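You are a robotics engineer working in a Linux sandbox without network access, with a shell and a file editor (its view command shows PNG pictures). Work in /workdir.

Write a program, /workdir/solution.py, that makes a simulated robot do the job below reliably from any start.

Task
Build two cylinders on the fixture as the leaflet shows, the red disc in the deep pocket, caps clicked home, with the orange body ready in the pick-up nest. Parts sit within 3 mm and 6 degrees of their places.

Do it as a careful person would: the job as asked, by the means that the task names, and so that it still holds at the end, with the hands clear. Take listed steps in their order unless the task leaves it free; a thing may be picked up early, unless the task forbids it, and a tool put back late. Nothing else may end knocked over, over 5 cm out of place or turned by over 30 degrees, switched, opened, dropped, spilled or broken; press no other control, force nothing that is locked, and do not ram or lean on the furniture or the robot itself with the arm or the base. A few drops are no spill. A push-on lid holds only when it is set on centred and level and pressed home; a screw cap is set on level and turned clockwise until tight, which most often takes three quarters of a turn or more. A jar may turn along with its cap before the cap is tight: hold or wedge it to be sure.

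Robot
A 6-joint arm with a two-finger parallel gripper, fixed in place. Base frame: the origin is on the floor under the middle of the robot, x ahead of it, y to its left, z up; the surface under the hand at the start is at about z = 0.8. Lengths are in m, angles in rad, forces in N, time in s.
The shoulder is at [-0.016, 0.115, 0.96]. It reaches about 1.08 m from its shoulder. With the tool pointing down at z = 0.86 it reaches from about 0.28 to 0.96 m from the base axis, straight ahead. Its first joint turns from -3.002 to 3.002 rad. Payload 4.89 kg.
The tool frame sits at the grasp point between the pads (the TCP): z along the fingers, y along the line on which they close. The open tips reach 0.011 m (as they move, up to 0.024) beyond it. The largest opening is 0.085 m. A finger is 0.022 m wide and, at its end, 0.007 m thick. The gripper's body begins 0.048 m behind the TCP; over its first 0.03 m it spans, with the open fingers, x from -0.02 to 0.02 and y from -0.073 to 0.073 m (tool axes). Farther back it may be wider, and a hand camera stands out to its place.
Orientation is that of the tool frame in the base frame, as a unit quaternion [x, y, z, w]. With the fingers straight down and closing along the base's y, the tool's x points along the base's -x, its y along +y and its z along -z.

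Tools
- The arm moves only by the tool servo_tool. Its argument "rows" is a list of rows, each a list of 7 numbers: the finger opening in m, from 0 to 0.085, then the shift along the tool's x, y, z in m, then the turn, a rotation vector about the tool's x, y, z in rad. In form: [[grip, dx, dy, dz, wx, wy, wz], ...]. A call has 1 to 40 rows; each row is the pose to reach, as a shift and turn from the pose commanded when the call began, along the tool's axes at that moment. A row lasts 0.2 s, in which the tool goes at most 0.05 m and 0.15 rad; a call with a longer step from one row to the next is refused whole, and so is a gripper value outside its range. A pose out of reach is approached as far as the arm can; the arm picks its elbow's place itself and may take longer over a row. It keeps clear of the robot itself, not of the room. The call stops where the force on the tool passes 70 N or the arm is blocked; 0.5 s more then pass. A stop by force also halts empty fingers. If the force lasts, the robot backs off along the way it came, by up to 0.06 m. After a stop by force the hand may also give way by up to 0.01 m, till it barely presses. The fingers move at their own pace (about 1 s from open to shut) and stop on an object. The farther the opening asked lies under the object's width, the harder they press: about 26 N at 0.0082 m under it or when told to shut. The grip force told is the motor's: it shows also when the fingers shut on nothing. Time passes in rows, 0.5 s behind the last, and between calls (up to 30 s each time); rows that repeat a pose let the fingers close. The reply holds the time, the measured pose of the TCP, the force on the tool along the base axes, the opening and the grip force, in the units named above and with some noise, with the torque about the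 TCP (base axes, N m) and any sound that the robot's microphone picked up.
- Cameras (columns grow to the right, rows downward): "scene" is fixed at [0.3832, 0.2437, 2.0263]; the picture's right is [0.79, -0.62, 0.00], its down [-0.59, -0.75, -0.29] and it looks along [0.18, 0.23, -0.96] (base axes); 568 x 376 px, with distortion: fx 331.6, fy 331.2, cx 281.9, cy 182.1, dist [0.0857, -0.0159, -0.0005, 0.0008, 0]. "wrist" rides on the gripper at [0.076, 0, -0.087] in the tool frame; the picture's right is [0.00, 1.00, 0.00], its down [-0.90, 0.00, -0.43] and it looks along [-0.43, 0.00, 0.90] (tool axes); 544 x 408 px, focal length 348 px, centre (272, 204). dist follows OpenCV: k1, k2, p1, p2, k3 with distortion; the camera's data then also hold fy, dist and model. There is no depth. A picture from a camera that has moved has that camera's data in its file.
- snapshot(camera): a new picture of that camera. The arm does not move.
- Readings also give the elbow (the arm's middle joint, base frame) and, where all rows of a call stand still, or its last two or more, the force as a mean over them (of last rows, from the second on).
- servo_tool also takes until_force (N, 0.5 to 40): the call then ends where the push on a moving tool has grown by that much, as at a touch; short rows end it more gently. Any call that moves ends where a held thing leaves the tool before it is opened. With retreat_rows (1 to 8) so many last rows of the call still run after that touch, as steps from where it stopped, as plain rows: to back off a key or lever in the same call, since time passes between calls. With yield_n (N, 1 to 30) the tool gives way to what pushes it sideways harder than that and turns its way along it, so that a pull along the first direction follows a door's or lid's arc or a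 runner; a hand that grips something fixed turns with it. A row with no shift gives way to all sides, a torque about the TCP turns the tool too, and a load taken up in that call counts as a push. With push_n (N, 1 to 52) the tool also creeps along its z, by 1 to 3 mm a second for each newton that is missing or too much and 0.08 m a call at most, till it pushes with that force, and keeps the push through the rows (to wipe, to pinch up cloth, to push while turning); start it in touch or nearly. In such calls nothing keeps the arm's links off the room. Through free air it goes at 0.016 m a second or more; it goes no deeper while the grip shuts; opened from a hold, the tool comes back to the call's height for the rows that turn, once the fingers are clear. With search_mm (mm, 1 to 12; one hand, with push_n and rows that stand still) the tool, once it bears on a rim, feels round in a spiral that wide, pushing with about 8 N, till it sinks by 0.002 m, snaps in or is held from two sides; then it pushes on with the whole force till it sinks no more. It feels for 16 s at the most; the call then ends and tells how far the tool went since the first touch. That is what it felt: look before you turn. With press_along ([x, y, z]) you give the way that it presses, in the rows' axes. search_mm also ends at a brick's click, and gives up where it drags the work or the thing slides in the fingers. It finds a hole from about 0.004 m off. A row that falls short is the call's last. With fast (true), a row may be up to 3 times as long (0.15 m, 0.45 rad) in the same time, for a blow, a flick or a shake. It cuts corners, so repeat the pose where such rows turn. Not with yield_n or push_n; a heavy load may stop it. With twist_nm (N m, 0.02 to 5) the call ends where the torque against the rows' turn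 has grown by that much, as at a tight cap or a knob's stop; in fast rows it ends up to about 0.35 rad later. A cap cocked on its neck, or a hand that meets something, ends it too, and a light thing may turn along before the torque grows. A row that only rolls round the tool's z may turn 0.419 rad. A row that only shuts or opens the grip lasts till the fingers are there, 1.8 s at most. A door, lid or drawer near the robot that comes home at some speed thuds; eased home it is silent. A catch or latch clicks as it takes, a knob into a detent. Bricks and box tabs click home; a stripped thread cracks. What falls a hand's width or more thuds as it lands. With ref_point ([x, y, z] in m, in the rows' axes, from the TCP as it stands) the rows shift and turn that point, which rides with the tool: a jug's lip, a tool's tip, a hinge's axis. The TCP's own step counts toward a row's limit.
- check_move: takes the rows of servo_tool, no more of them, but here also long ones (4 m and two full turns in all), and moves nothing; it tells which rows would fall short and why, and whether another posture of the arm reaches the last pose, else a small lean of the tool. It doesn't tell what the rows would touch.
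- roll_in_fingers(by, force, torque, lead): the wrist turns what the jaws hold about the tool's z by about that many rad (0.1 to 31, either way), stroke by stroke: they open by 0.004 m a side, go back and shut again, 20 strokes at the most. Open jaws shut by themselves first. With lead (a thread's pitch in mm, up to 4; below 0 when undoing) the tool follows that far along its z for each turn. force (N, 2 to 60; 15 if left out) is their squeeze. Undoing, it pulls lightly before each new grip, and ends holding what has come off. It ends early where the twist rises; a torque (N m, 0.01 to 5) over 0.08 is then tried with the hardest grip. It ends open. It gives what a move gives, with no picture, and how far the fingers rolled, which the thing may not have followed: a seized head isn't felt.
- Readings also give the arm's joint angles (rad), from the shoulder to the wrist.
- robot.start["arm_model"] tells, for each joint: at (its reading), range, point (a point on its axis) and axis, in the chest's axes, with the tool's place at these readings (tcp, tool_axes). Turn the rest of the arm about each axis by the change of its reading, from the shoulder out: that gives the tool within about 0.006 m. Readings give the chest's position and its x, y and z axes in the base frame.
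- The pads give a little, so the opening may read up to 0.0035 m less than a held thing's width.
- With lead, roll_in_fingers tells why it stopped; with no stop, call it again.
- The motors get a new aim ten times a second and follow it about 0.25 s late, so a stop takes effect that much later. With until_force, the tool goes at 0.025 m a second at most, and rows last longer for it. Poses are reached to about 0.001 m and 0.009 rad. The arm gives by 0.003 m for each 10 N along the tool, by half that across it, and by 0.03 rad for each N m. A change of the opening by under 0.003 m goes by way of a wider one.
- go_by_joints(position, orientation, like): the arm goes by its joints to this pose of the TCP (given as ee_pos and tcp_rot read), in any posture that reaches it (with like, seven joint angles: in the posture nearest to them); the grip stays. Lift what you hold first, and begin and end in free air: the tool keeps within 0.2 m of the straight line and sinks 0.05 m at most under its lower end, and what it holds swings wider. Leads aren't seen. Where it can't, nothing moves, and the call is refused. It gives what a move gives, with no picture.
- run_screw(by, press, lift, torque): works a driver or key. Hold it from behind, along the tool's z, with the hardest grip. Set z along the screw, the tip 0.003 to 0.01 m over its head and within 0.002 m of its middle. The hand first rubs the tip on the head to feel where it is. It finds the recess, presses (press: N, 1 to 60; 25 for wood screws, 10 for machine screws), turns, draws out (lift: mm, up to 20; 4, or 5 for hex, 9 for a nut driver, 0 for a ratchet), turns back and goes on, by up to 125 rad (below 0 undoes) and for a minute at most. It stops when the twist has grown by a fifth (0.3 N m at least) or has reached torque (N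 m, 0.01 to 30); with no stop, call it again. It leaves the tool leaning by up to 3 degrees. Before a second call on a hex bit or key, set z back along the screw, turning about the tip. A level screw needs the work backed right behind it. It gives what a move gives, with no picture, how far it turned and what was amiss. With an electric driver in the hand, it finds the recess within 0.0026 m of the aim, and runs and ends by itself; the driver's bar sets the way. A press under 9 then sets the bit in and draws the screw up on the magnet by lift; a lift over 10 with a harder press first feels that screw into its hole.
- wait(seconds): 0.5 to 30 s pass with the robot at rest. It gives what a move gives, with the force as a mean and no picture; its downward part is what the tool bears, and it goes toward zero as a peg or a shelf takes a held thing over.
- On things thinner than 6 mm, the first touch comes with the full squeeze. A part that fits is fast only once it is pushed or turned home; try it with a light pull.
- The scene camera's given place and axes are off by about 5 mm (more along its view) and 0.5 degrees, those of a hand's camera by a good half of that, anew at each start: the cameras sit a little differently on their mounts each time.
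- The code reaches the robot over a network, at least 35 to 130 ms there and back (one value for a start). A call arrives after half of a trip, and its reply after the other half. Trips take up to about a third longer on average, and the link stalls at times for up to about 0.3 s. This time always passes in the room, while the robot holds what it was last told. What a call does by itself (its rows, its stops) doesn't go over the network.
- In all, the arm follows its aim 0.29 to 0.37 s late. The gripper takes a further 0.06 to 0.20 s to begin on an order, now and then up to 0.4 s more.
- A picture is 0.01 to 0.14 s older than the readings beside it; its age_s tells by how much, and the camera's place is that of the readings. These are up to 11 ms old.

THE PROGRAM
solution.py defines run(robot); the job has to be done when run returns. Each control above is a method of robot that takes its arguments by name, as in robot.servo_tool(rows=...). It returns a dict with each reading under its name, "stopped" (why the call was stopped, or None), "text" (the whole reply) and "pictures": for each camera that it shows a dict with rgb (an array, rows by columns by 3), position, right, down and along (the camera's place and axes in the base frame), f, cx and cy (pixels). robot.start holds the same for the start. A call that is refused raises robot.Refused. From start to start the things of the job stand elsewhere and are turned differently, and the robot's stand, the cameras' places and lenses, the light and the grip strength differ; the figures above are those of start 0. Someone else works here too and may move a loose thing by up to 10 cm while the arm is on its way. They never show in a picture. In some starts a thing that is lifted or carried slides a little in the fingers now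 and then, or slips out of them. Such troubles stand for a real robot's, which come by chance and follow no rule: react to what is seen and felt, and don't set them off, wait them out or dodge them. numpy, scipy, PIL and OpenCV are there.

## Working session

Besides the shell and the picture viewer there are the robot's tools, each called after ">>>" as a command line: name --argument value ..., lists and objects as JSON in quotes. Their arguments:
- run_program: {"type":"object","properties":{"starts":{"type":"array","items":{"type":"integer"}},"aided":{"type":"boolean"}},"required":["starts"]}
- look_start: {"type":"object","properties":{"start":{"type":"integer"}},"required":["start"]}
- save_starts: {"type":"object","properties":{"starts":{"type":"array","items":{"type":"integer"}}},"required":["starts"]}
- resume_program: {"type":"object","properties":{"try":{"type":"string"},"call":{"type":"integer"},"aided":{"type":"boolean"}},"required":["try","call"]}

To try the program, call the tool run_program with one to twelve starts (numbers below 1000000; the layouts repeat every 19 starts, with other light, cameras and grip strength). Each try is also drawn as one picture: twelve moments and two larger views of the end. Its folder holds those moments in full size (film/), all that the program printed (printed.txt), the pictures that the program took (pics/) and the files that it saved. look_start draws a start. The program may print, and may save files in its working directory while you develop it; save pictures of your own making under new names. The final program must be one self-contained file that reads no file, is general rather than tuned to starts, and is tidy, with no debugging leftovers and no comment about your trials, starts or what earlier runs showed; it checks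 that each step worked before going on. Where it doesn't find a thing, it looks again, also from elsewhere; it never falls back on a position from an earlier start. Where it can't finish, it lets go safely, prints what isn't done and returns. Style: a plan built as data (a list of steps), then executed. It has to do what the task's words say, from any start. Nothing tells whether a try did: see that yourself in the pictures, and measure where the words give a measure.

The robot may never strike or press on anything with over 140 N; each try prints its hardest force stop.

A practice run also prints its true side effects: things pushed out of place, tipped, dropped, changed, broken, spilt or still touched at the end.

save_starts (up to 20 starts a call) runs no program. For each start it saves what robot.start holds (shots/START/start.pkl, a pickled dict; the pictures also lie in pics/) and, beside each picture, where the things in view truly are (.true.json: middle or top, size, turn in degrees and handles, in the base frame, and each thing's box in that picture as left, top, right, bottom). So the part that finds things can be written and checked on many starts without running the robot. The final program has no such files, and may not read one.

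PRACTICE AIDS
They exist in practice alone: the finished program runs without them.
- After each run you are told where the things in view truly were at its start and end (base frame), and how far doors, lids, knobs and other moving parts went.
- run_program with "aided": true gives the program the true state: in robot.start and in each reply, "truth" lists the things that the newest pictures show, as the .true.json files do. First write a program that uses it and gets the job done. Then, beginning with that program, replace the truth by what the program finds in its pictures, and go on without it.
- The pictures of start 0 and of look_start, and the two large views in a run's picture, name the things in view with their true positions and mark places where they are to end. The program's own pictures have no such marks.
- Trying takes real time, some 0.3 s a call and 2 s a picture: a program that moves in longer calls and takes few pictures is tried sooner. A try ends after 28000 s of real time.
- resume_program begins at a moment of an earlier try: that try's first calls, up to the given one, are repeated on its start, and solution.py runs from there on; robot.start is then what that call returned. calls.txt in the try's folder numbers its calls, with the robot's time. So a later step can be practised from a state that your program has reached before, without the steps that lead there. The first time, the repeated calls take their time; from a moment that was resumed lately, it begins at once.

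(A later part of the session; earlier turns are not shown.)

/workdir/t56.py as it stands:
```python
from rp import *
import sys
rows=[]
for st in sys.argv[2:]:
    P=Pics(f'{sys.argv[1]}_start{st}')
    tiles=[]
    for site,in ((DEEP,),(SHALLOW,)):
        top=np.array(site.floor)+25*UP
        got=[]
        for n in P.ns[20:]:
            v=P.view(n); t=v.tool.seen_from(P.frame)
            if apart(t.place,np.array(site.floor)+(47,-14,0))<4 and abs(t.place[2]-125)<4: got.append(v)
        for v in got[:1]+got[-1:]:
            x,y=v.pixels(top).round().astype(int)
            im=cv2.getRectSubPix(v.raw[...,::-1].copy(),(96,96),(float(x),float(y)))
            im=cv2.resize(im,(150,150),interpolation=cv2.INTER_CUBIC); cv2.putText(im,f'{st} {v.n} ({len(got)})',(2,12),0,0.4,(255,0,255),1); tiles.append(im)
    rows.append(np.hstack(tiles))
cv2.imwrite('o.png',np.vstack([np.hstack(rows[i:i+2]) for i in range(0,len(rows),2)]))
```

View /workdir/o.png

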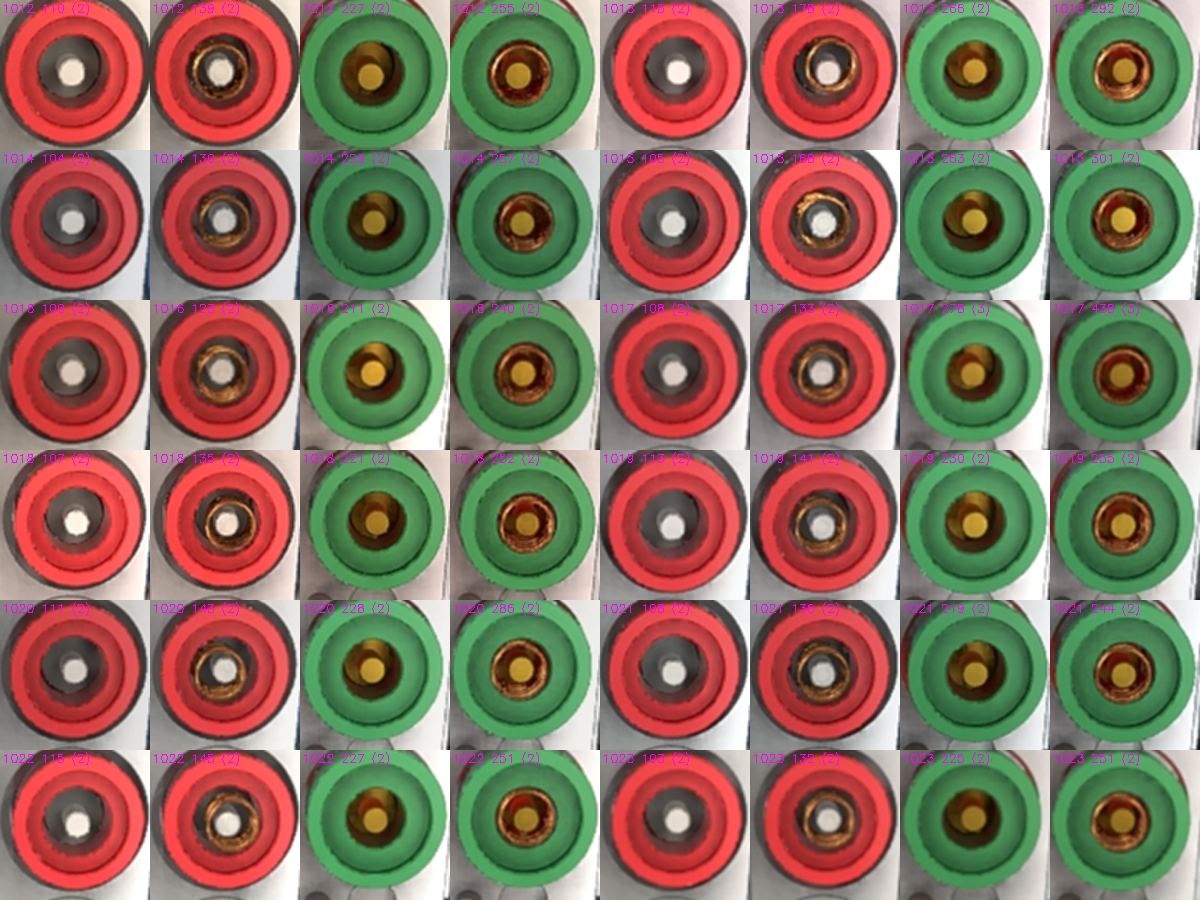

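>>> run_program --starts '[1024,1025,1026,1027,1028,1029,1030,1031,1032,1033,1034,1035]'

```text
start 1024: the program ran to its end; ended at 493 s after 274 calls; force stops 0; side effects: none; picture: runs/028_start1024/film.png
truly, at the start (base frame, m): red disc part middle [0.718, 0.499, 0.839], turned -45.0 degrees; wide white piston middle [0.552, 0.394, 0.816], turned -45.0 degrees; copper spring middle [0.517, 0.429, 0.813], turned -45.0 degrees; green practice body middle [0.476, 0.47, 0.819], turned -45.0 degrees; narrow brass piston middle [0.696, 0.252, 0.816], turned 111.0 degrees; copper spring middle [0.719, 0.227, 0.813], turned -45.0 degrees; orange practice body middle [0.76, 0.186, 0.819], turned -45.0 degrees; yellow practice cap middle [0.593, 0.353, 0.811], turned -45.0 degrees; yellow practice cap middle [0.643, 0.303, 0.811], turned -45.0 degrees; upper coils middle [0.517, 0.429, 0.821], slid to 0.0 (shut 0.0, open 0.008); practice parts rail middle [0.618, 0.328, 0.803], turned -45.0 degrees
truly, at the end (base frame, m): red disc part middle [0.685, 0.532, 0.826], turned -45.0 degrees; green practice body middle [0.718, 0.499, 0.839], turned -45.0 degrees; orange practice body middle [0.609, 0.633, 0.842], turned -45.0 degrees; yellow practice cap middle [0.685, 0.532, 0.84], turned -44.0 degrees; yellow practice cap middle [0.718, 0.499, 0.853], turned -1.0 degrees; practice parts rail middle [0.618, 0.328, 0.803], turned -45.0 degrees; upper coils middle [0.853, 0.377, 0.929], slid to 0.0 (shut 0.0, open 0.008); spring feeder slide middle [0.845, 0.386, 0.826], slid to 0.0 (shut 0.0, open 0.066); end cap middle [1.007, 0.478, 0.936], turned -45.0 degrees
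truly, parts that move: upper coils slides from 0 (shut) to 8 (open) mm: 0 at the start, 0 to 0 on the way, 0 at the end; spring feeder slide slides from 0 (shut) to 66 (open) mm: 0 at the start, 0 to 0 on the way, 0 at the end; slotted stop bar slides from 0 (shut) to 40 (open) mm: 0 at the start, 0 to 0 on the way, 0 at the end; clamp knob turns from 0 (shut) to 180 (open) degrees: 0 at the start, 0 to 0 on the way, 0 at the end; height probe slides from 0 (shut) to 64 (open) mm: 0 at the start, 0 to 0 on the way, 0 at the end
Done: red disc to the deep pocket.
Done: wide white piston to the deep pocket.
Done: copper spring to the deep pocket.
Done: yellow cap to the deep pocket.
Done: green body to the shallow pocket.
Done: narrow brass piston to the shallow pocket.
Done: copper spring to the shallow pocket.
Done: yellow cap to the shallow pocket.
Done: orange body to the pick-up nest.
The job is done.

start 1025: the program ran to its end; ended at 515 s after 284 calls; force stops 0; side effects: none; picture: runs/028_start1025/film.png
truly, at the start (base frame, m): red disc part middle [0.647, 0.428, 0.839], turned -45.0 degrees; wide white piston middle [0.482, 0.323, 0.816], turned -45.0 degrees; copper spring middle [0.446, 0.359, 0.813], turned -45.0 degrees; green practice body middle [0.405, 0.4, 0.819], turned -45.0 degrees; narrow brass piston middle [0.613, 0.192, 0.816], turned -45.0 degrees; orange practice body middle [0.689, 0.115, 0.819], turned -45.0 degrees; yellow practice cap middle [0.523, 0.282, 0.811], turned -45.0 degrees; yellow practice cap middle [0.572, 0.233, 0.811], turned -45.0 degrees; upper coils middle [0.446, 0.359, 0.821], slid to 0.0 (shut 0.0, open 0.008); spare end cap middle [0.232, 0.638, 0.807], turned -45.0 degrees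; upper coils middle [0.273, 0.663, 0.817], slid to 0.0 (shut 0.0, open 0.008); coil spring middle [0.273, 0.663, 0.809], turned 121.0 degrees; upper coils middle [0.259, 0.684, 0.817], slid to 0.0 (shut 0.0, open 0.008); coil spring middle [0.259, 0.684, 0.809], turned -128.0 degrees; spare end cap middle [0.197, 0.673, 0.807], turned -45.0 degrees; upper coils middle [0.241, 0.7, 0.817], slid to 0.0 (shut 0.0, open 0.008)
truly, at the end (base frame, m): red disc part middle [0.615, 0.462, 0.826], turned -46.0 degrees; green practice body middle [0.648, 0.429, 0.839], turned -29.0 degrees; orange practice body middle [0.539, 0.562, 0.842], turned -45.0 degrees; yellow practice cap middle [0.615, 0.462, 0.84], turned -45.0 degrees; yellow practice cap middle [0.648, 0.429, 0.853], turned 0.0 degrees; practice parts rail middle [0.547, 0.257, 0.803], turned -45.0 degrees; upper coils middle [0.782, 0.307, 0.929], slid to 0.0 (shut 0.0, open 0.008); spring feeder slide middle [0.774, 0.315, 0.826], slid to 0.0 (shut 0.0, open 0.066); end cap middle [0.936, 0.407, 0.936], turned -45.0 degrees; end cap middle [0.936, 0.407, 0.927], turned -45.0 degrees; end cap middle [0.936, 0.407, 0.918], turned -45.0 degrees
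truly, parts that move: upper coils slides from 0 (shut) to 8 (open) mm: 0 at the start, 0 to 2.7 on the way, 0 at the end; spring feeder slide slides from 0 (shut) to 66 (open) mm: 0 at the start, 0 to 0 on the way, 0 at the end; clamp knob turns from 0 (shut) to 180 (open) degrees: 0 at the start, 0 to 0 on the way, 0 at the end; cap pusher slides from 0 (shut) to 83 (open) mm: 0 at the start, 0 to 0 on the way, 0 at the end; height probe slides from 0 (shut) to 64 (open) mm: 0 at the start, 0 to 0 on the way, 0 at the end; slotted stop bar slides from 0 (shut) to 40 (open) mm: 0 at the start, 0 to 0 on the way, 0 at the end
Done: red disc to the deep pocket.
Done: wide white piston to the deep pocket.
Done: copper spring to the deep pocket.
Done: yellow cap to the deep pocket.
Done: green body to the shallow pocket.
Done: narrow brass piston to the shallow pocket.
Done: copper spring to the shallow pocket.
Done: yellow cap to the shallow pocket.
Done: orange body to the pick-up nest.
The job is done.

start 1026: the program ran to its end; ended at 657 s after 344 calls; force stops 0; side effects: none; picture: runs/028_start1026/film.png
truly, at the start (base frame, m): red disc part middle [0.718, 0.428, 0.839], turned -45.0 degrees; green practice body middle [0.476, 0.4, 0.819], turned -45.0 degrees; narrow brass piston middle [0.685, 0.209, 0.816], turned -121.0 degrees; copper spring middle [0.719, 0.157, 0.813], turned -45.0 degrees; orange practice body middle [0.76, 0.116, 0.819], turned -45.0 degrees; yellow practice cap middle [0.593, 0.282, 0.811], turned -45.0 degrees; yellow practice cap middle [0.643, 0.233, 0.811], turned -45.0 degrees; upper coils middle [0.719, 0.157, 0.821], slid to 0.0 (shut 0.0, open 0.008)
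truly, at the end (base frame, m): red disc part middle [0.684, 0.463, 0.826], turned -45.0 degrees; green practice body middle [0.718, 0.429, 0.839], turned -46.0 degrees; orange practice body middle [0.608, 0.563, 0.842], turned -45.0 degrees; yellow practice cap middle [0.684, 0.463, 0.84], turned -45.0 degrees; yellow practice cap middle [0.718, 0.429, 0.853], turned 90.0 degrees; practice parts rail middle [0.618, 0.258, 0.803], turned -45.0 degrees; spring feeder slide middle [0.844, 0.315, 0.826], slid to 0.0 (shut 0.0, open 0.066); end cap middle [1.007, 0.408, 0.936], turned -45.0 degrees
truly, parts that move: upper coils slides from 0 (shut) to 8 (open) mm: 0 at the start, 0 to 0 on the way, 0 at the end; spring feeder slide slides from 0 (shut) to 66 (open) mm: 0 at the start, 0 to 0 on the way, 0 at the end; clamp knob turns from 0 (shut) to 180 (open) degrees: 0 at the start, 0 to 0 on the way, 0 at the end; slotted stop bar slides from 0 (shut) to 40 (open) mm: 0 at the start, 0 to 0 on the way, 0 at the end; cap pusher slides from 0 (shut) to 83 (open) mm: 0 at the start, 0 to 0 on the way, 0 at the end; height probe slides from 0 (shut) to 64 (open) mm: 0 at the start, 0 to 0 on the way, 0 at the end
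Done: red disc to the deep pocket.
Done: wide white piston to the deep pocket.
Done: copper spring to the deep pocket.
Done: yellow cap to the deep pocket.
Done: green body to the shallow pocket.
Done: narrow brass piston to the shallow pocket.
Done: copper spring to the shallow pocket.
Trouble: the yellow cap slipped out of the fingers.
The yellow cap has fallen over and is stood up again.
Done: yellow cap to the shallow pocket.
Done: orange body to the pick-up nest.
The job is done.

start 1027: the program ran to its end; ended at 562 s after 305 calls; force stops 0; side effects: none; picture: runs/028_start1027/film.png
truly, at the start (base frame, m): red disc part middle [0.753, 0.322, 0.839], turned -45.0 degrees; wide white piston middle [0.588, 0.217, 0.816], turned -45.0 degrees; copper spring middle [0.547, 0.265, 0.813], turned 21.0 degrees; green practice body middle [0.511, 0.293, 0.819], turned -45.0 degrees; narrow brass piston middle [0.703, 0.086, 0.816], turned -91.0 degrees; copper spring middle [0.754, 0.05, 0.813], turned -45.0 degrees; orange practice body middle [0.795, 0.009, 0.819], turned -45.0 degrees; yellow practice cap middle [0.629, 0.176, 0.811], turned -45.0 degrees; yellow practice cap middle [0.678, 0.127, 0.811], turned -45.0 degrees; upper coils middle [0.547, 0.265, 0.821], slid to 0.0 (shut 0.0, open 0.008); spare end cap middle [0.338, 0.532, 0.807], turned -45.0 degrees; upper coils middle [0.379, 0.557, 0.817], slid to 0.0 (shut 0.0, open 0.008); coil spring middle [0.379, 0.557, 0.809], turned 121.0 degrees; upper coils middle [0.366, 0.578, 0.817], slid to 0.0 (shut 0.0, open 0.008); spare end cap middle [0.303, 0.567, 0.807], turned -45.0 degrees; coil spring middle [0.366, 0.578, 0.809], turned -128.0 degrees
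truly, at the end (base frame, m): red disc part middle [0.721, 0.357, 0.826], turned -45.0 degrees; green practice body middle [0.754, 0.323, 0.839], turned -52.0 degrees; orange practice body middle [0.644, 0.456, 0.842], turned -45.0 degrees; yellow practice cap middle [0.721, 0.357, 0.84], turned -45.0 degrees; yellow practice cap middle [0.754, 0.323, 0.853], turned 0.0 degrees; upper coils middle [0.888, 0.2, 0.929], slid to 0.0 (shut 0.0, open 0.008); practice parts rail middle [0.653, 0.151, 0.803], turned -45.0 degrees; spring feeder slide middle [0.88, 0.209, 0.826], slid to 0.0 (shut 0.0, open 0.066); end cap middle [1.042, 0.301, 0.936], turned -45.0 degrees
truly, parts that move: upper coils slides from 0 (shut) to 8 (open) mm: 0 at the start, 0 to 2.6 on the way, 0 at the end; spring feeder slide slides from 0 (shut) to 66 (open) mm: 0 at the start, 0 to 0 on the way, 0 at the end; clamp knob turns from 0 (shut) to 180 (open) degrees: 0 at the start, 0 to 0 on the way, 0 at the end; cap pusher slides from 0 (shut) to 83 (open) mm: 0 at the start, 0 to 0 on the way, 0 at the end; height probe slides from 0 (shut) to 64 (open) mm: 0 at the start, 0 to 0 on the way, 0 at the end; slotted stop bar slides from 0 (shut) to 40 (open) mm: 0 at the start, 0 to 0 on the way, 0 at the end
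Done: red disc to the deep pocket.
Done: wide white piston to the deep pocket.
Done: copper spring to the deep pocket.
Done: yellow cap to the deep pocket.
Done: green body to the shallow pocket.
Done: narrow brass piston to the shallow pocket.
Done: copper spring to the shallow pocket.
Done: yellow cap to the shallow pocket.
Done: orange body to the pick-up nest.
The job is done.

start 1028: the program ran to its end; ended at 633 s after 332 calls; force stops 0; side effects: none; picture: runs/028_start1028/film.png
truly, at the start (base frame, m): red disc part middle [0.789, 0.499, 0.839], turned -45.0 degrees; wide white piston middle [0.623, 0.394, 0.816], turned -45.0 degrees; copper spring middle [0.588, 0.429, 0.813], turned -45.0 degrees; green practice body middle [0.547, 0.47, 0.819], turned -45.0 degrees; narrow brass piston middle [0.754, 0.262, 0.816], turned -45.0 degrees; copper spring middle [0.79, 0.227, 0.813], turned -45.0 degrees; orange practice body middle [0.831, 0.186, 0.819], turned -45.0 degrees; yellow practice cap middle [0.664, 0.353, 0.811], turned -45.0 degrees; yellow practice cap middle [0.713, 0.303, 0.811], turned -45.0 degrees; upper coils middle [0.588, 0.429, 0.821], slid to 0.0 (shut 0.0, open 0.008)
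truly, at the end (base frame, m): red disc part middle [0.756, 0.533, 0.826], turned -45.0 degrees; green practice body middle [0.788, 0.499, 0.839], turned -45.0 degrees; orange practice body middle [0.679, 0.633, 0.842], turned -45.0 degrees; yellow practice cap middle [0.756, 0.533, 0.84], turned -52.0 degrees; yellow practice cap middle [0.788, 0.499, 0.853], turned 0.0 degrees; practice parts rail middle [0.689, 0.328, 0.803], turned -45.0 degrees; upper coils middle [0.924, 0.377, 0.929], slid to 0.0 (shut 0.0, open 0.008); coil spring middle [0.924, 0.377, 0.921], turned -45.0 degrees; spring feeder slide middle [0.915, 0.386, 0.826], slid to 0.0 (shut 0.0, open 0.066)
truly, parts that move: upper coils slides from 0 (shut) to 8 (open) mm: 0 at the start, 0 to 2.6 on the way, 0 at the end; spring feeder slide slides from 0 (shut) to 66 (open) mm: 0 at the start, 0 to 0 on the way, 0 at the end; slotted stop bar slides from 0 (shut) to 40 (open) mm: 0 at the start, 0 to 0 on the way, 0 at the end; clamp knob turns from 0 (shut) to 180 (open) degrees: 0 at the start, 0 to 0 on the way, 0 at the end; cap pusher slides from 0 (shut) to 83 (open) mm: 0 at the start, 0 to 0 on the way, 0 at the end; height probe slides from 0 (shut) to 64 (open) mm: 0 at the start, 0 to 0 on the way, 0 at the end
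Done: red disc to the deep pocket.
Done: wide white piston to the deep pocket.
Done: copper spring to the deep pocket.
Done: yellow cap to the deep pocket.
Done: green body to the shallow pocket.
Trouble: the narrow brass piston slipped out of the fingers.
Done: narrow brass piston to the shallow pocket.
Done: copper spring to the shallow pocket.
Done: yellow cap to the shallow pocket.
Done: orange body to the pick-up nest.
The job is done.

start 1029: the program ran to its end; ended at 524 s after 279 calls; force stops 0; side effects: none; picture: runs/028_start1029/film.png
truly, at the start (base frame, m): red disc part middle [0.789, 0.428, 0.839], turned -45.0 degrees; wide white piston middle [0.63, 0.318, 0.816], turned -45.0 degrees; green practice body middle [0.554, 0.394, 0.819], turned -45.0 degrees; narrow brass piston middle [0.762, 0.186, 0.816], turned -45.0 degrees; copper spring middle [0.797, 0.151, 0.813], turned -45.0 degrees; orange practice body middle [0.838, 0.11, 0.819], turned -45.0 degrees; yellow practice cap middle [0.671, 0.277, 0.811], turned -45.0 degrees; yellow practice cap middle [0.721, 0.227, 0.811], turned -45.0 degrees
truly, at the end (base frame, m): red disc part middle [0.755, 0.462, 0.826], turned -45.0 degrees; green practice body middle [0.789, 0.428, 0.839], turned -60.0 degrees; orange practice body middle [0.679, 0.563, 0.842], turned -45.0 degrees; yellow practice cap middle [0.755, 0.462, 0.84], turned -45.0 degrees; yellow practice cap middle [0.789, 0.428, 0.853], turned 0.0 degrees; practice parts rail middle [0.696, 0.252, 0.803], turned -45.0 degrees; upper coils middle [0.924, 0.307, 0.929], slid to 0.0 (shut 0.0, open 0.008); spring feeder slide middle [0.915, 0.315, 0.826], slid to 0.0 (shut 0.0, open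 0.066)
truly, parts that move: upper coils slides from 0 (shut) to 8 (open) mm: 0 at the start, 0 to 2.6 on the way, 0 at the end; spring feeder slide slides from 0 (shut) to 66 (open) mm: 0 at the start, 0 to 0 on the way, 0 at the end; slotted stop bar slides from 0 (shut) to 40 (open) mm: 0 at the start, 0 to 0 on the way, 0 at the end; clamp knob turns from 0 (shut) to 180 (open) degrees: 0 at the start, 0 to 0 on the way, 0 at the end; height probe slides from 0 (shut) to 64 (open) mm: 0 at the start, 0 to 0 on the way, 0 at the end
Done: red disc to the deep pocket.
Done: wide white piston to the deep pocket.
Done: copper spring to the deep pocket.
Done: yellow cap to the deep pocket.
Done: green body to the shallow pocket.
Done: narrow brass piston to the shallow pocket.
Done: copper spring to the shallow pocket.
Done: yellow cap to the shallow pocket.
Done: orange body to the pick-up nest.
The job is done.

start 1030: the program ran to its end; ended at 534 s after 282 calls; force stops 0; side effects: none; picture: runs/028_start1030/film.png
truly, at the start (base frame, m): red disc part middle [0.789, 0.428, 0.839], turned -45.0 degrees; wide white piston middle [0.623, 0.323, 0.816], turned -45.0 degrees; green practice body middle [0.546, 0.4, 0.819], turned -45.0 degrees; narrow brass piston middle [0.754, 0.192, 0.816], turned -45.0 degrees; orange practice body middle [0.831, 0.116, 0.819], turned -45.0 degrees; yellow practice cap middle [0.664, 0.282, 0.811], turned -45.0 degrees; yellow practice cap middle [0.713, 0.233, 0.811], turned -45.0 degrees
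truly, at the end (base frame, m): red disc part middle [0.756, 0.463, 0.826], turned -45.0 degrees; green practice body middle [0.789, 0.429, 0.839], turned -45.0 degrees; orange practice body middle [0.68, 0.562, 0.842], turned -45.0 degrees; yellow practice cap middle [0.756, 0.463, 0.84], turned -45.0 degrees; yellow practice cap middle [0.789, 0.429, 0.853], turned -1.0 degrees; practice parts rail middle [0.689, 0.258, 0.803], turned -45.0 degrees; upper coils middle [0.924, 0.307, 0.929], slid to 0.0 (shut 0.0, open 0.008); spring feeder slide middle [0.915, 0.315, 0.826], slid to 0.0 (shut 0.0, open 0.066); end cap middle [1.077, 0.408, 0.936], turned -45.0 degrees; end cap middle [1.077, 0.408, 0.927], turned -45.0 degrees
truly, parts that move: upper coils slides from 0 (shut) to 8 (open) mm: 0 at the start, 0 to 2.6 on the way, 0 at the end; spring feeder slide slides from 0 (shut) to 66 (open) mm: 0 at the start, 0 to 0 on the way, 0 at the end; clamp knob turns from 0 (shut) to 180 (open) degrees: 0 at the start, 0 to 0 on the way, 0 at the end; height probe slides from 0 (shut) to 64 (open) mm: 0 at the start, 0 to 0 on the way, 0 at the end; slotted stop bar slides from 0 (shut) to 40 (open) mm: 0 at the start, 0 to 0 on the way, 0 at the end
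Done: red disc to the deep pocket.
Done: wide white piston to the deep pocket.
Done: copper spring to the deep pocket.
Done: yellow cap to the deep pocket.
Done: green body to the shallow pocket.
Done: narrow brass piston to the shallow pocket.
Done: copper spring to the shallow pocket.
Done: yellow cap to the shallow pocket.
Done: orange body to the pick-up nest.
The job is done.

start 1031: the program ran to its end; ended at 501 s after 274 calls; force stops 0; side effects: none; picture: runs/028_start1031/film.png
truly, at the start (base frame, m): red disc part middle [0.824, 0.464, 0.839], turned -45.0 degrees; wide white piston middle [0.658, 0.359, 0.816], turned -45.0 degrees; copper spring middle [0.61, 0.383, 0.813], turned 40.0 degrees; green practice body middle [0.582, 0.435, 0.819], turned -45.0 degrees; narrow brass piston middle [0.79, 0.227, 0.816], turned -45.0 degrees; copper spring middle [0.803, 0.191, 0.813], turned 35.0 degrees; orange practice body middle [0.866, 0.151, 0.819], turned -45.0 degrees; yellow practice cap middle [0.699, 0.317, 0.811], turned -45.0 degrees; yellow practice cap middle [0.749, 0.268, 0.811], turned -45.0 degrees; upper coils middle [0.61, 0.383, 0.821], slid to 0.0 (shut 0.0, open 0.008)
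truly, at the end (base frame, m): red disc part middle [0.791, 0.498, 0.826], turned -45.0 degrees; green practice body middle [0.824, 0.464, 0.839], turned -30.0 degrees; orange practice body middle [0.714, 0.598, 0.842], turned -45.0 degrees; yellow practice cap middle [0.791, 0.498, 0.84], turned -45.0 degrees; yellow practice cap middle [0.824, 0.464, 0.853], turned 0.0 degrees; practice parts rail middle [0.724, 0.293, 0.803], turned -45.0 degrees; upper coils middle [0.959, 0.342, 0.929], slid to 0.0 (shut 0.0, open 0.008); spring feeder slide middle [0.951, 0.35, 0.826], slid to 0.0 (shut 0.0, open 0.066); end cap middle [1.113, 0.443, 0.936], turned -45.0 degrees; end cap middle [1.113, 0.443, 0.927], turned -45.0 degrees
truly, parts that move: upper coils slides from 0 (shut) to 8 (open) mm: 0 at the start, 0 to 2.6 on the way, 0 at the end; spring feeder slide slides from 0 (shut) to 66 (open) mm: 0 at the start, 0 to 0 on the way, 0 at the end; clamp knob turns from 0 (shut) to 180 (open) degrees: 0 at the start, 0 to 0 on the way, 0 at the end; height probe slides from 0 (shut) to 64 (open) mm: 0 at the start, 0 to 0 on the way, 0 at the end; slotted stop bar slides from 0 (shut) to 40 (open) mm: 0 at the start, 0 to 0 on the way, 0 at the end
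Done: red disc to the deep pocket.
Done: wide white piston to the deep pocket.
Done: copper spring to the deep pocket.
Done: yellow cap to the deep pocket.
Done: green body to the shallow pocket.
Done: narrow brass piston to the shallow pocket.
Done: copper spring to the shallow pocket.
Done: yellow cap to the shallow pocket.
Done: orange body to the pick-up nest.
The job is done.

start 1032: the program ran to its end; ended at 542 s after 288 calls; force stops 0; side effects: none; picture: runs/028_start1032/film.png
truly, at the start (base frame, m): red disc part middle [0.824, 0.393, 0.839], turned -45.0 degrees; wide white piston middle [0.658, 0.288, 0.816], turned -45.0 degrees; copper spring middle [0.623, 0.323, 0.813], turned -45.0 degrees; green practice body middle [0.582, 0.364, 0.819], turned -45.0 degrees; narrow brass piston middle [0.79, 0.157, 0.816], turned -45.0 degrees; copper spring middle [0.815, 0.128, 0.813], turned -57.0 degrees; orange practice body middle [0.866, 0.08, 0.819], turned -45.0 degrees; yellow practice cap middle [0.699, 0.247, 0.811], turned -45.0 degrees; yellow practice cap middle [0.749, 0.198, 0.811], turned -45.0 degrees; upper coils middle [0.623, 0.323, 0.821], slid to 0.0 (shut 0.0, open 0.008); practice parts rail middle [0.724, 0.222, 0.803], turned -45.0 degrees
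truly, at the end (base frame, m): red disc part middle [0.791, 0.428, 0.826], turned -44.0 degrees; green practice body middle [0.825, 0.393, 0.839], turned -45.0 degrees; orange practice body middle [0.716, 0.528, 0.842], turned -45.0 degrees; yellow practice cap middle [0.791, 0.428, 0.84], turned -45.0 degrees; yellow practice cap middle [0.825, 0.393, 0.853], turned 0.0 degrees; upper coils middle [0.959, 0.272, 0.929], slid to 0.0 (shut 0.0, open 0.008); practice parts rail middle [0.724, 0.222, 0.803], turned -45.0 degrees; spring feeder slide middle [0.951, 0.28, 0.826], slid to 0.0 (shut 0.0, open 0.066); end cap middle [1.113, 0.372, 0.936], turned -45.0 degrees
truly, parts that move: upper coils slides from 0 (shut) to 8 (open) mm: 0 at the start, 0 to 0 on the way, 0 at the end; spring feeder slide slides from 0 (shut) to 66 (open) mm: 0 at the start, 0 to 0 on the way, 0 at the end; clamp knob turns from 0 (shut) to 180 (open) degrees: 0 at the start, 0 to 0 on the way, 0 at the end; slotted stop bar slides from 0 (shut) to 40 (open) mm: 0 at the start, 0 to 0 on the way, 0 at the end; cap pusher slides from 0 (shut) to 83 (open) mm: 0 at the start, 0 to 0 on the way, 0 at the end; height probe slides from 0 (shut) to 64 (open) mm: 0 at the start, 0 to 0 on the way, 0 at the end
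Done: red disc to the deep pocket.
Done: wide white piston to the deep pocket.
Done: copper spring to the deep pocket.
Done: yellow cap to the deep pocket.
Done: green body to the shallow pocket.
Done: narrow brass piston to the shallow pocket.
Done: copper spring to the shallow pocket.
Done: yellow cap to the shallow pocket.
Done: orange body to the pick-up nest.
The job is done.

start 1033: the program ran to its end; ended at 546 s after 294 calls; force stops 0; side effects: none; picture: runs/028_start1033/film.png
truly, at the start (base frame, m): red disc part middle [0.789, 0.499, 0.839], turned -45.0 degrees; wide white piston middle [0.623, 0.394, 0.816], turned -45.0 degrees; green practice body middle [0.546, 0.47, 0.819], turned -45.0 degrees; orange practice body middle [0.831, 0.186, 0.819], turned -45.0 degrees; yellow practice cap middle [0.664, 0.353, 0.811], turned -45.0 degrees; yellow practice cap middle [0.713, 0.304, 0.811], turned -45.0 degrees
truly, at the end (base frame, m): red disc part middle [0.755, 0.533, 0.826], turned -45.0 degrees; green practice body middle [0.788, 0.499, 0.839], turned -45.0 degrees; orange practice body middle [0.679, 0.632, 0.842], turned -45.0 degrees; yellow practice cap middle [0.755, 0.533, 0.84], turned -45.0 degrees; yellow practice cap middle [0.788, 0.499, 0.853], turned 0.0 degrees; practice parts rail middle [0.689, 0.328, 0.803], turned -45.0 degrees; upper coils middle [0.924, 0.378, 0.929], slid to 0.0 (shut 0.0, open 0.008); spring feeder slide middle [0.915, 0.386, 0.826], slid to 0.0 (shut 0.0, open 0.066); end cap middle [1.077, 0.478, 0.936], turned -45.0 degrees
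truly, parts that move: spring feeder slide slides from 0 (shut) to 66 (open) mm: 0 at the start, 0 to 0 on the way, 0 at the end; upper coils slides from 0 (shut) to 8 (open) mm: 0 at the start, 0 to 0 on the way, 0 at the end; clamp knob turns from 0 (shut) to 180 (open) degrees: 0 at the start, 0 to 0 on the way, 0 at the end; slotted stop bar slides from 0 (shut) to 40 (open) mm: 0 at the start, 0 to 0 on the way, 0 at the end; cap pusher slides from 0 (shut) to 83 (open) mm: 0 at the start, 0 to 0 on the way, 0 at the end; height probe slides from 0 (shut) to 64 (open) mm: 0 at the start, 0 to 0 on the way, 0 at the end
Done: red disc to the deep pocket.
Done: wide white piston to the deep pocket.
Done: copper spring to the deep pocket.
Done: yellow cap to the deep pocket.
Done: green body to the shallow pocket.
Done: narrow brass piston to the shallow pocket.
Done: copper spring to the shallow pocket.
Done: yellow cap to the shallow pocket.
Done: orange body to the pick-up nest.
The job is done.

start 1034: the program ran to its end; ended at 522 s after 288 calls; force stops 0; side effects: none; picture: runs/028_start1034/film.png
truly, at the start (base frame, m): red disc part middle [0.647, 0.499, 0.839], turned -45.0 degrees; wide white piston middle [0.469, 0.393, 0.816], turned -83.0 degrees; green practice body middle [0.405, 0.47, 0.819], turned -45.0 degrees; narrow brass piston middle [0.613, 0.263, 0.816], turned -45.0 degrees; copper spring middle [0.648, 0.227, 0.813], turned -45.0 degrees; orange practice body middle [0.689, 0.186, 0.819], turned -45.0 degrees; yellow practice cap middle [0.522, 0.353, 0.811], turned -45.0 degrees; yellow practice cap middle [0.572, 0.304, 0.811], turned -45.0 degrees
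truly, at the end (base frame, m): red disc part middle [0.613, 0.533, 0.826], turned -46.0 degrees; green practice body middle [0.648, 0.5, 0.839], turned -45.0 degrees; orange practice body middle [0.539, 0.634, 0.842], turned -45.0 degrees; yellow practice cap middle [0.613, 0.533, 0.84], turned -45.0 degrees; yellow practice cap middle [0.648, 0.5, 0.853], turned 0.0 degrees; upper coils middle [0.782, 0.378, 0.929], slid to 0.0 (shut 0.0, open 0.008); practice parts rail middle [0.547, 0.328, 0.803], turned -45.0 degrees; spring feeder slide middle [0.774, 0.386, 0.826], slid to 0.0 (shut 0.0, open 0.066); end cap middle [0.936, 0.478, 0.936], turned -45.0 degrees; end cap middle [0.936, 0.478, 0.918], turned -45.0 degrees
truly, parts that move: upper coils slides from 0 (shut) to 8 (open) mm: 0 at the start, 0 to 0.1 on the way, 0 at the end; spring feeder slide slides from 0 (shut) to 66 (open) mm: 0 at the start, 0 to 0 on the way, 0 at the end; clamp knob turns from 0 (shut) to 180 (open) degrees: 0 at the start, 0 to 0 on the way, 0 at the end; slotted stop bar slides from 0 (shut) to 40 (open) mm: 0 at the start, 0 to 0 on the way, 0 at the end; cap pusher slides from 0 (shut) to 83 (open) mm: 0 at the start, 0 to 0 on the way, 0 at the end; height probe slides from 0 (shut) to 64 (open) mm: 0 at the start, 0 to 0 on the way, 0 at the end
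Done: red disc to the deep pocket.
Done: wide white piston to the deep pocket.
Done: copper spring to the deep pocket.
Done: yellow cap to the deep pocket.
Done: green body to the shallow pocket.
Done: narrow brass piston to the shallow pocket.
Done: copper spring to the shallow pocket.
Done: yellow cap to the shallow pocket.
Done: orange body to the pick-up nest.
The job is done.

start 1035: the program ran to its end; ended at 480 s after 262 calls; force stops 0; side effects: none; picture: runs/028_start1035/film.png
truly, at the start (base frame, m): red disc part middle [0.824, 0.393, 0.839], turned -45.0 degrees; wide white piston middle [0.658, 0.288, 0.816], turned -45.0 degrees; copper spring middle [0.612, 0.323, 0.813], turned -73.0 degrees; green practice body middle [0.582, 0.364, 0.819], turned -45.0 degrees; narrow brass piston middle [0.79, 0.156, 0.816], turned -45.0 degrees; copper spring middle [0.825, 0.121, 0.813], turned -45.0 degrees; orange practice body middle [0.866, 0.08, 0.819], turned -45.0 degrees; yellow practice cap middle [0.699, 0.247, 0.811], turned -45.0 degrees; yellow practice cap middle [0.749, 0.197, 0.811], turned -45.0 degrees; upper coils middle [0.612, 0.323, 0.821], slid to 0.0 (shut 0.0, open 0.008); practice parts rail middle [0.724, 0.222, 0.803], turned -45.0 degrees
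truly, at the end (base frame, m): red disc part middle [0.791, 0.427, 0.826], turned -45.0 degrees; green practice body middle [0.824, 0.393, 0.839], turned -45.0 degrees; orange practice body middle [0.716, 0.528, 0.842], turned -45.0 degrees; yellow practice cap middle [0.791, 0.427, 0.84], turned -45.0 degrees; yellow practice cap middle [0.824, 0.393, 0.853], turned -1.0 degrees; practice parts rail middle [0.724, 0.222, 0.803], turned -45.0 degrees; upper coils middle [0.959, 0.271, 0.929], slid to 0.0 (shut 0.0, open 0.008); spring feeder slide middle [0.951, 0.28, 0.826], slid to 0.0 (shut 0.0, open 0.066); end cap middle [1.113, 0.372, 0.936], turned -45.0 degrees; end cap middle [1.113, 0.372, 0.927], turned -45.0 degrees
truly, parts that move: upper coils slides from 0 (shut) to 8 (open) mm: 0 at the start, 0 to 2.6 on the way, 0 at the end; spring feeder slide slides from 0 (shut) to 66 (open) mm: 0 at the start, 0 to 0 on the way, 0 at the end; clamp knob turns from 0 (shut) to 180 (open) degrees: 0 at the start, 0 to 0 on the way, 0 at the end; height probe slides from 0 (shut) to 64 (open) mm: 0 at the start, 0 to 0 on the way, 0 at the end; slotted stop bar slides from 0 (shut) to 40 (open) mm: 0 at the start, 0 to 0 on the way, 0 at the end
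Done: red disc to the deep pocket.
Done: wide white piston to the deep pocket.
Done: copper spring to the deep pocket.
Done: yellow cap to the deep pocket.
Done: green body to the shallow pocket.
Done: narrow brass piston to the shallow pocket.
Done: copper spring to the shallow pocket.
Done: yellow cap to the shallow pocket.
Done: orange body to the pick-up nest.
The job is done.
```

```bash
cd /workdir && timeout 560 python t56.py 028 1024 1025 1026 1027 1028 1029 1030 1031 1032 1033 1034 1035; md5sum solution.py runs/027_start1012/solution.py runs/028_start1035/solution.py
```

```text
cff72113569b51b29dcf6b9c6b592129  solution.py
cff72113569b51b29dcf6b9c6b592129  runs/027_start1012/solution.py
cff72113569b51b29dcf6b9c6b592129  runs/028_start1035/solution.py
```

View /workdir/runs/028_start1034/film.png

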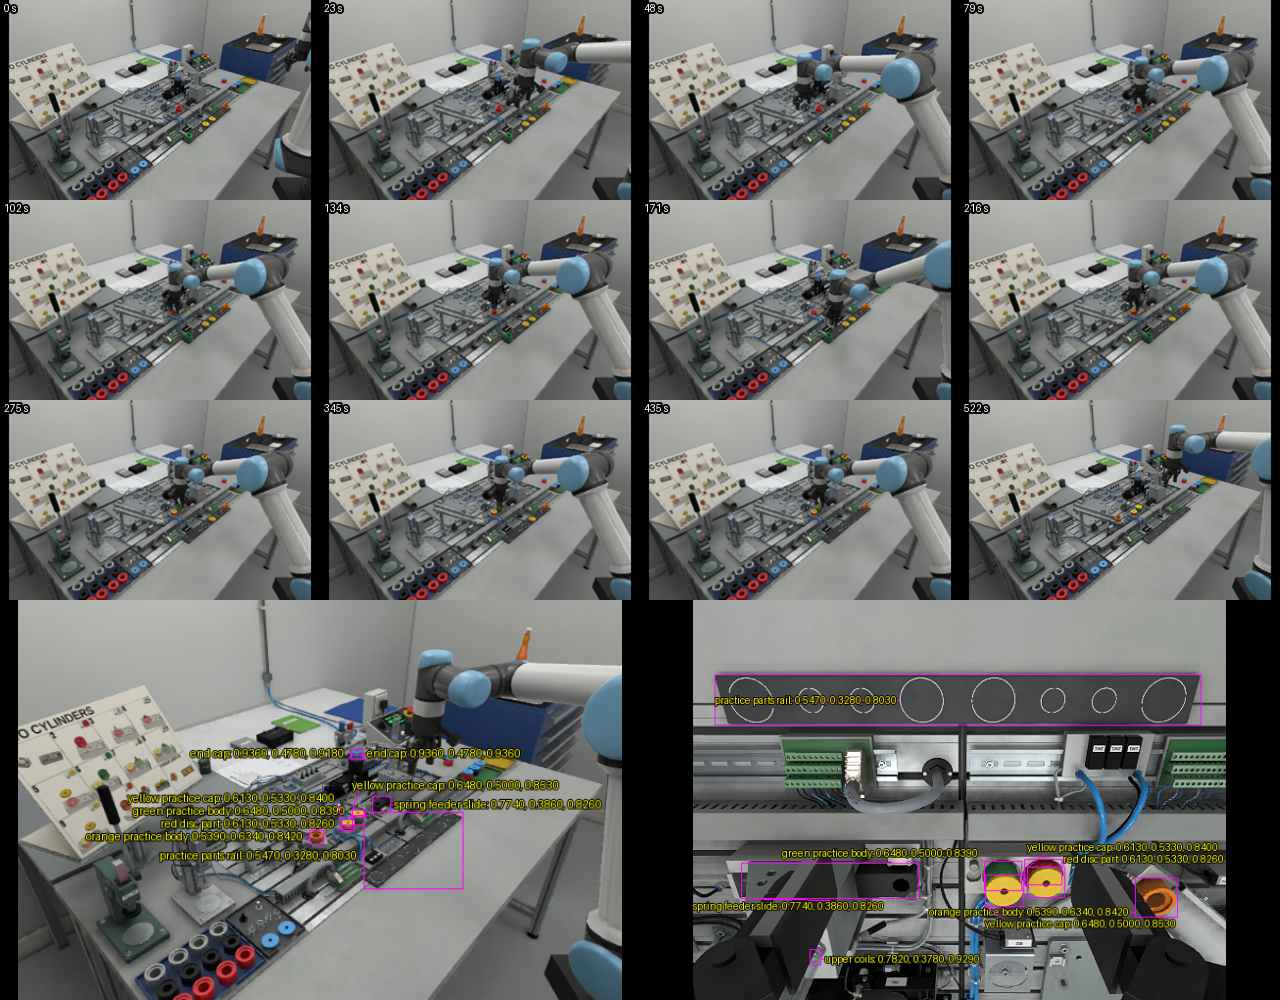

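View /workdir/o.png

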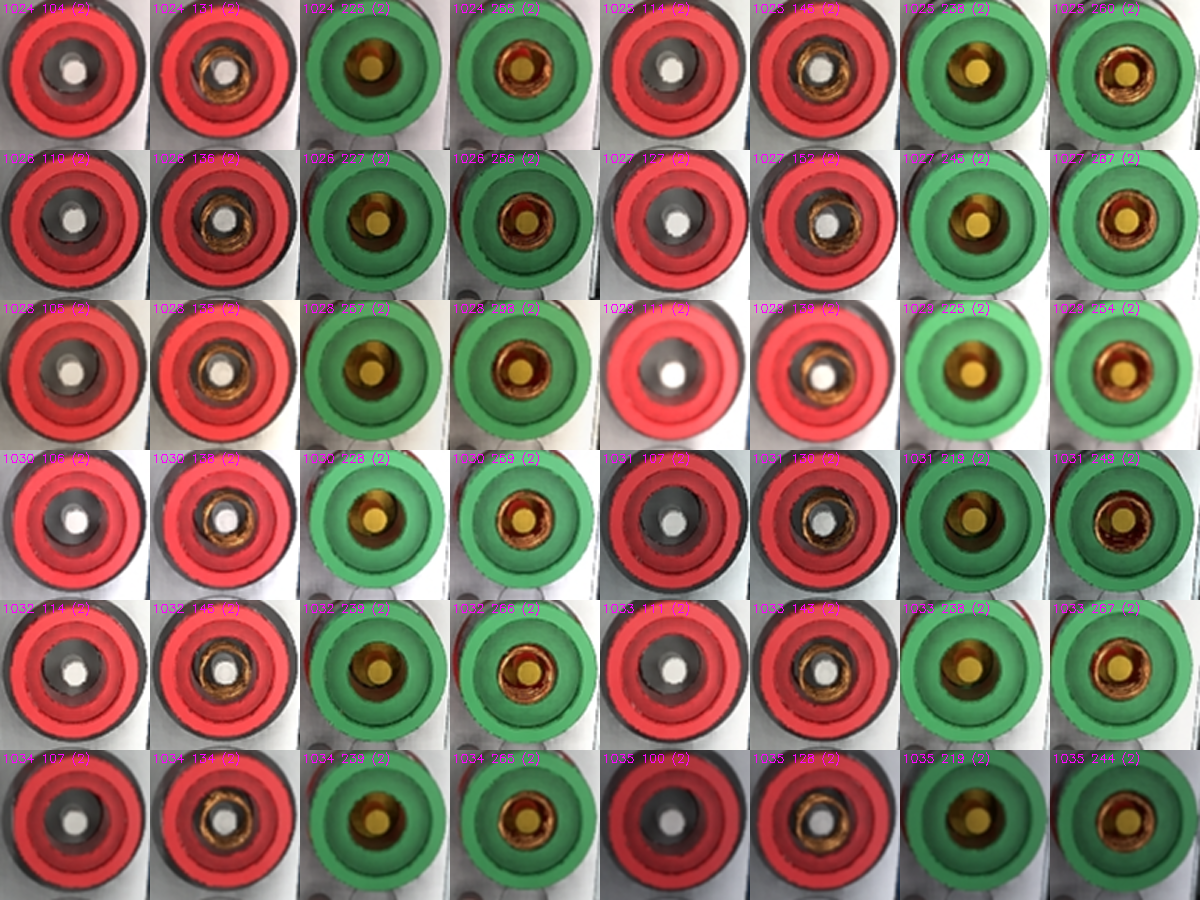

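```bash
cd /workdir && for f in runs/027_start*/printed.txt runs/028_start*/printed.txt; do n=$(grep -c "slipped out" $f); o=$(grep -v "^Done\|job is done\|slipped out\|fallen over" $f | tr '\n' '|'); [ "$n" != 0 -o -n "$o" ] && echo "$f slips=$n $o"; done; cat runs/02[78]_start*/printed.txt | grep -c "slipped out"; grep -l "job is done" runs/02[78]_start*/printed.txt | wc -l
```

```text
runs/027_start1013/printed.txt slips=0 Trouble: the copper spring is no longer under the hand.|The copper spring isn't where it was.|
runs/027_start1015/printed.txt slips=1 
runs/027_start1017/printed.txt slips=3 
runs/027_start1018/printed.txt slips=2 The orange body has slid in the fingers.|
runs/027_start1020/printed.txt slips=1 
runs/028_start1026/printed.txt slips=1 
runs/028_start1028/printed.txt slips=1 
9
24
```

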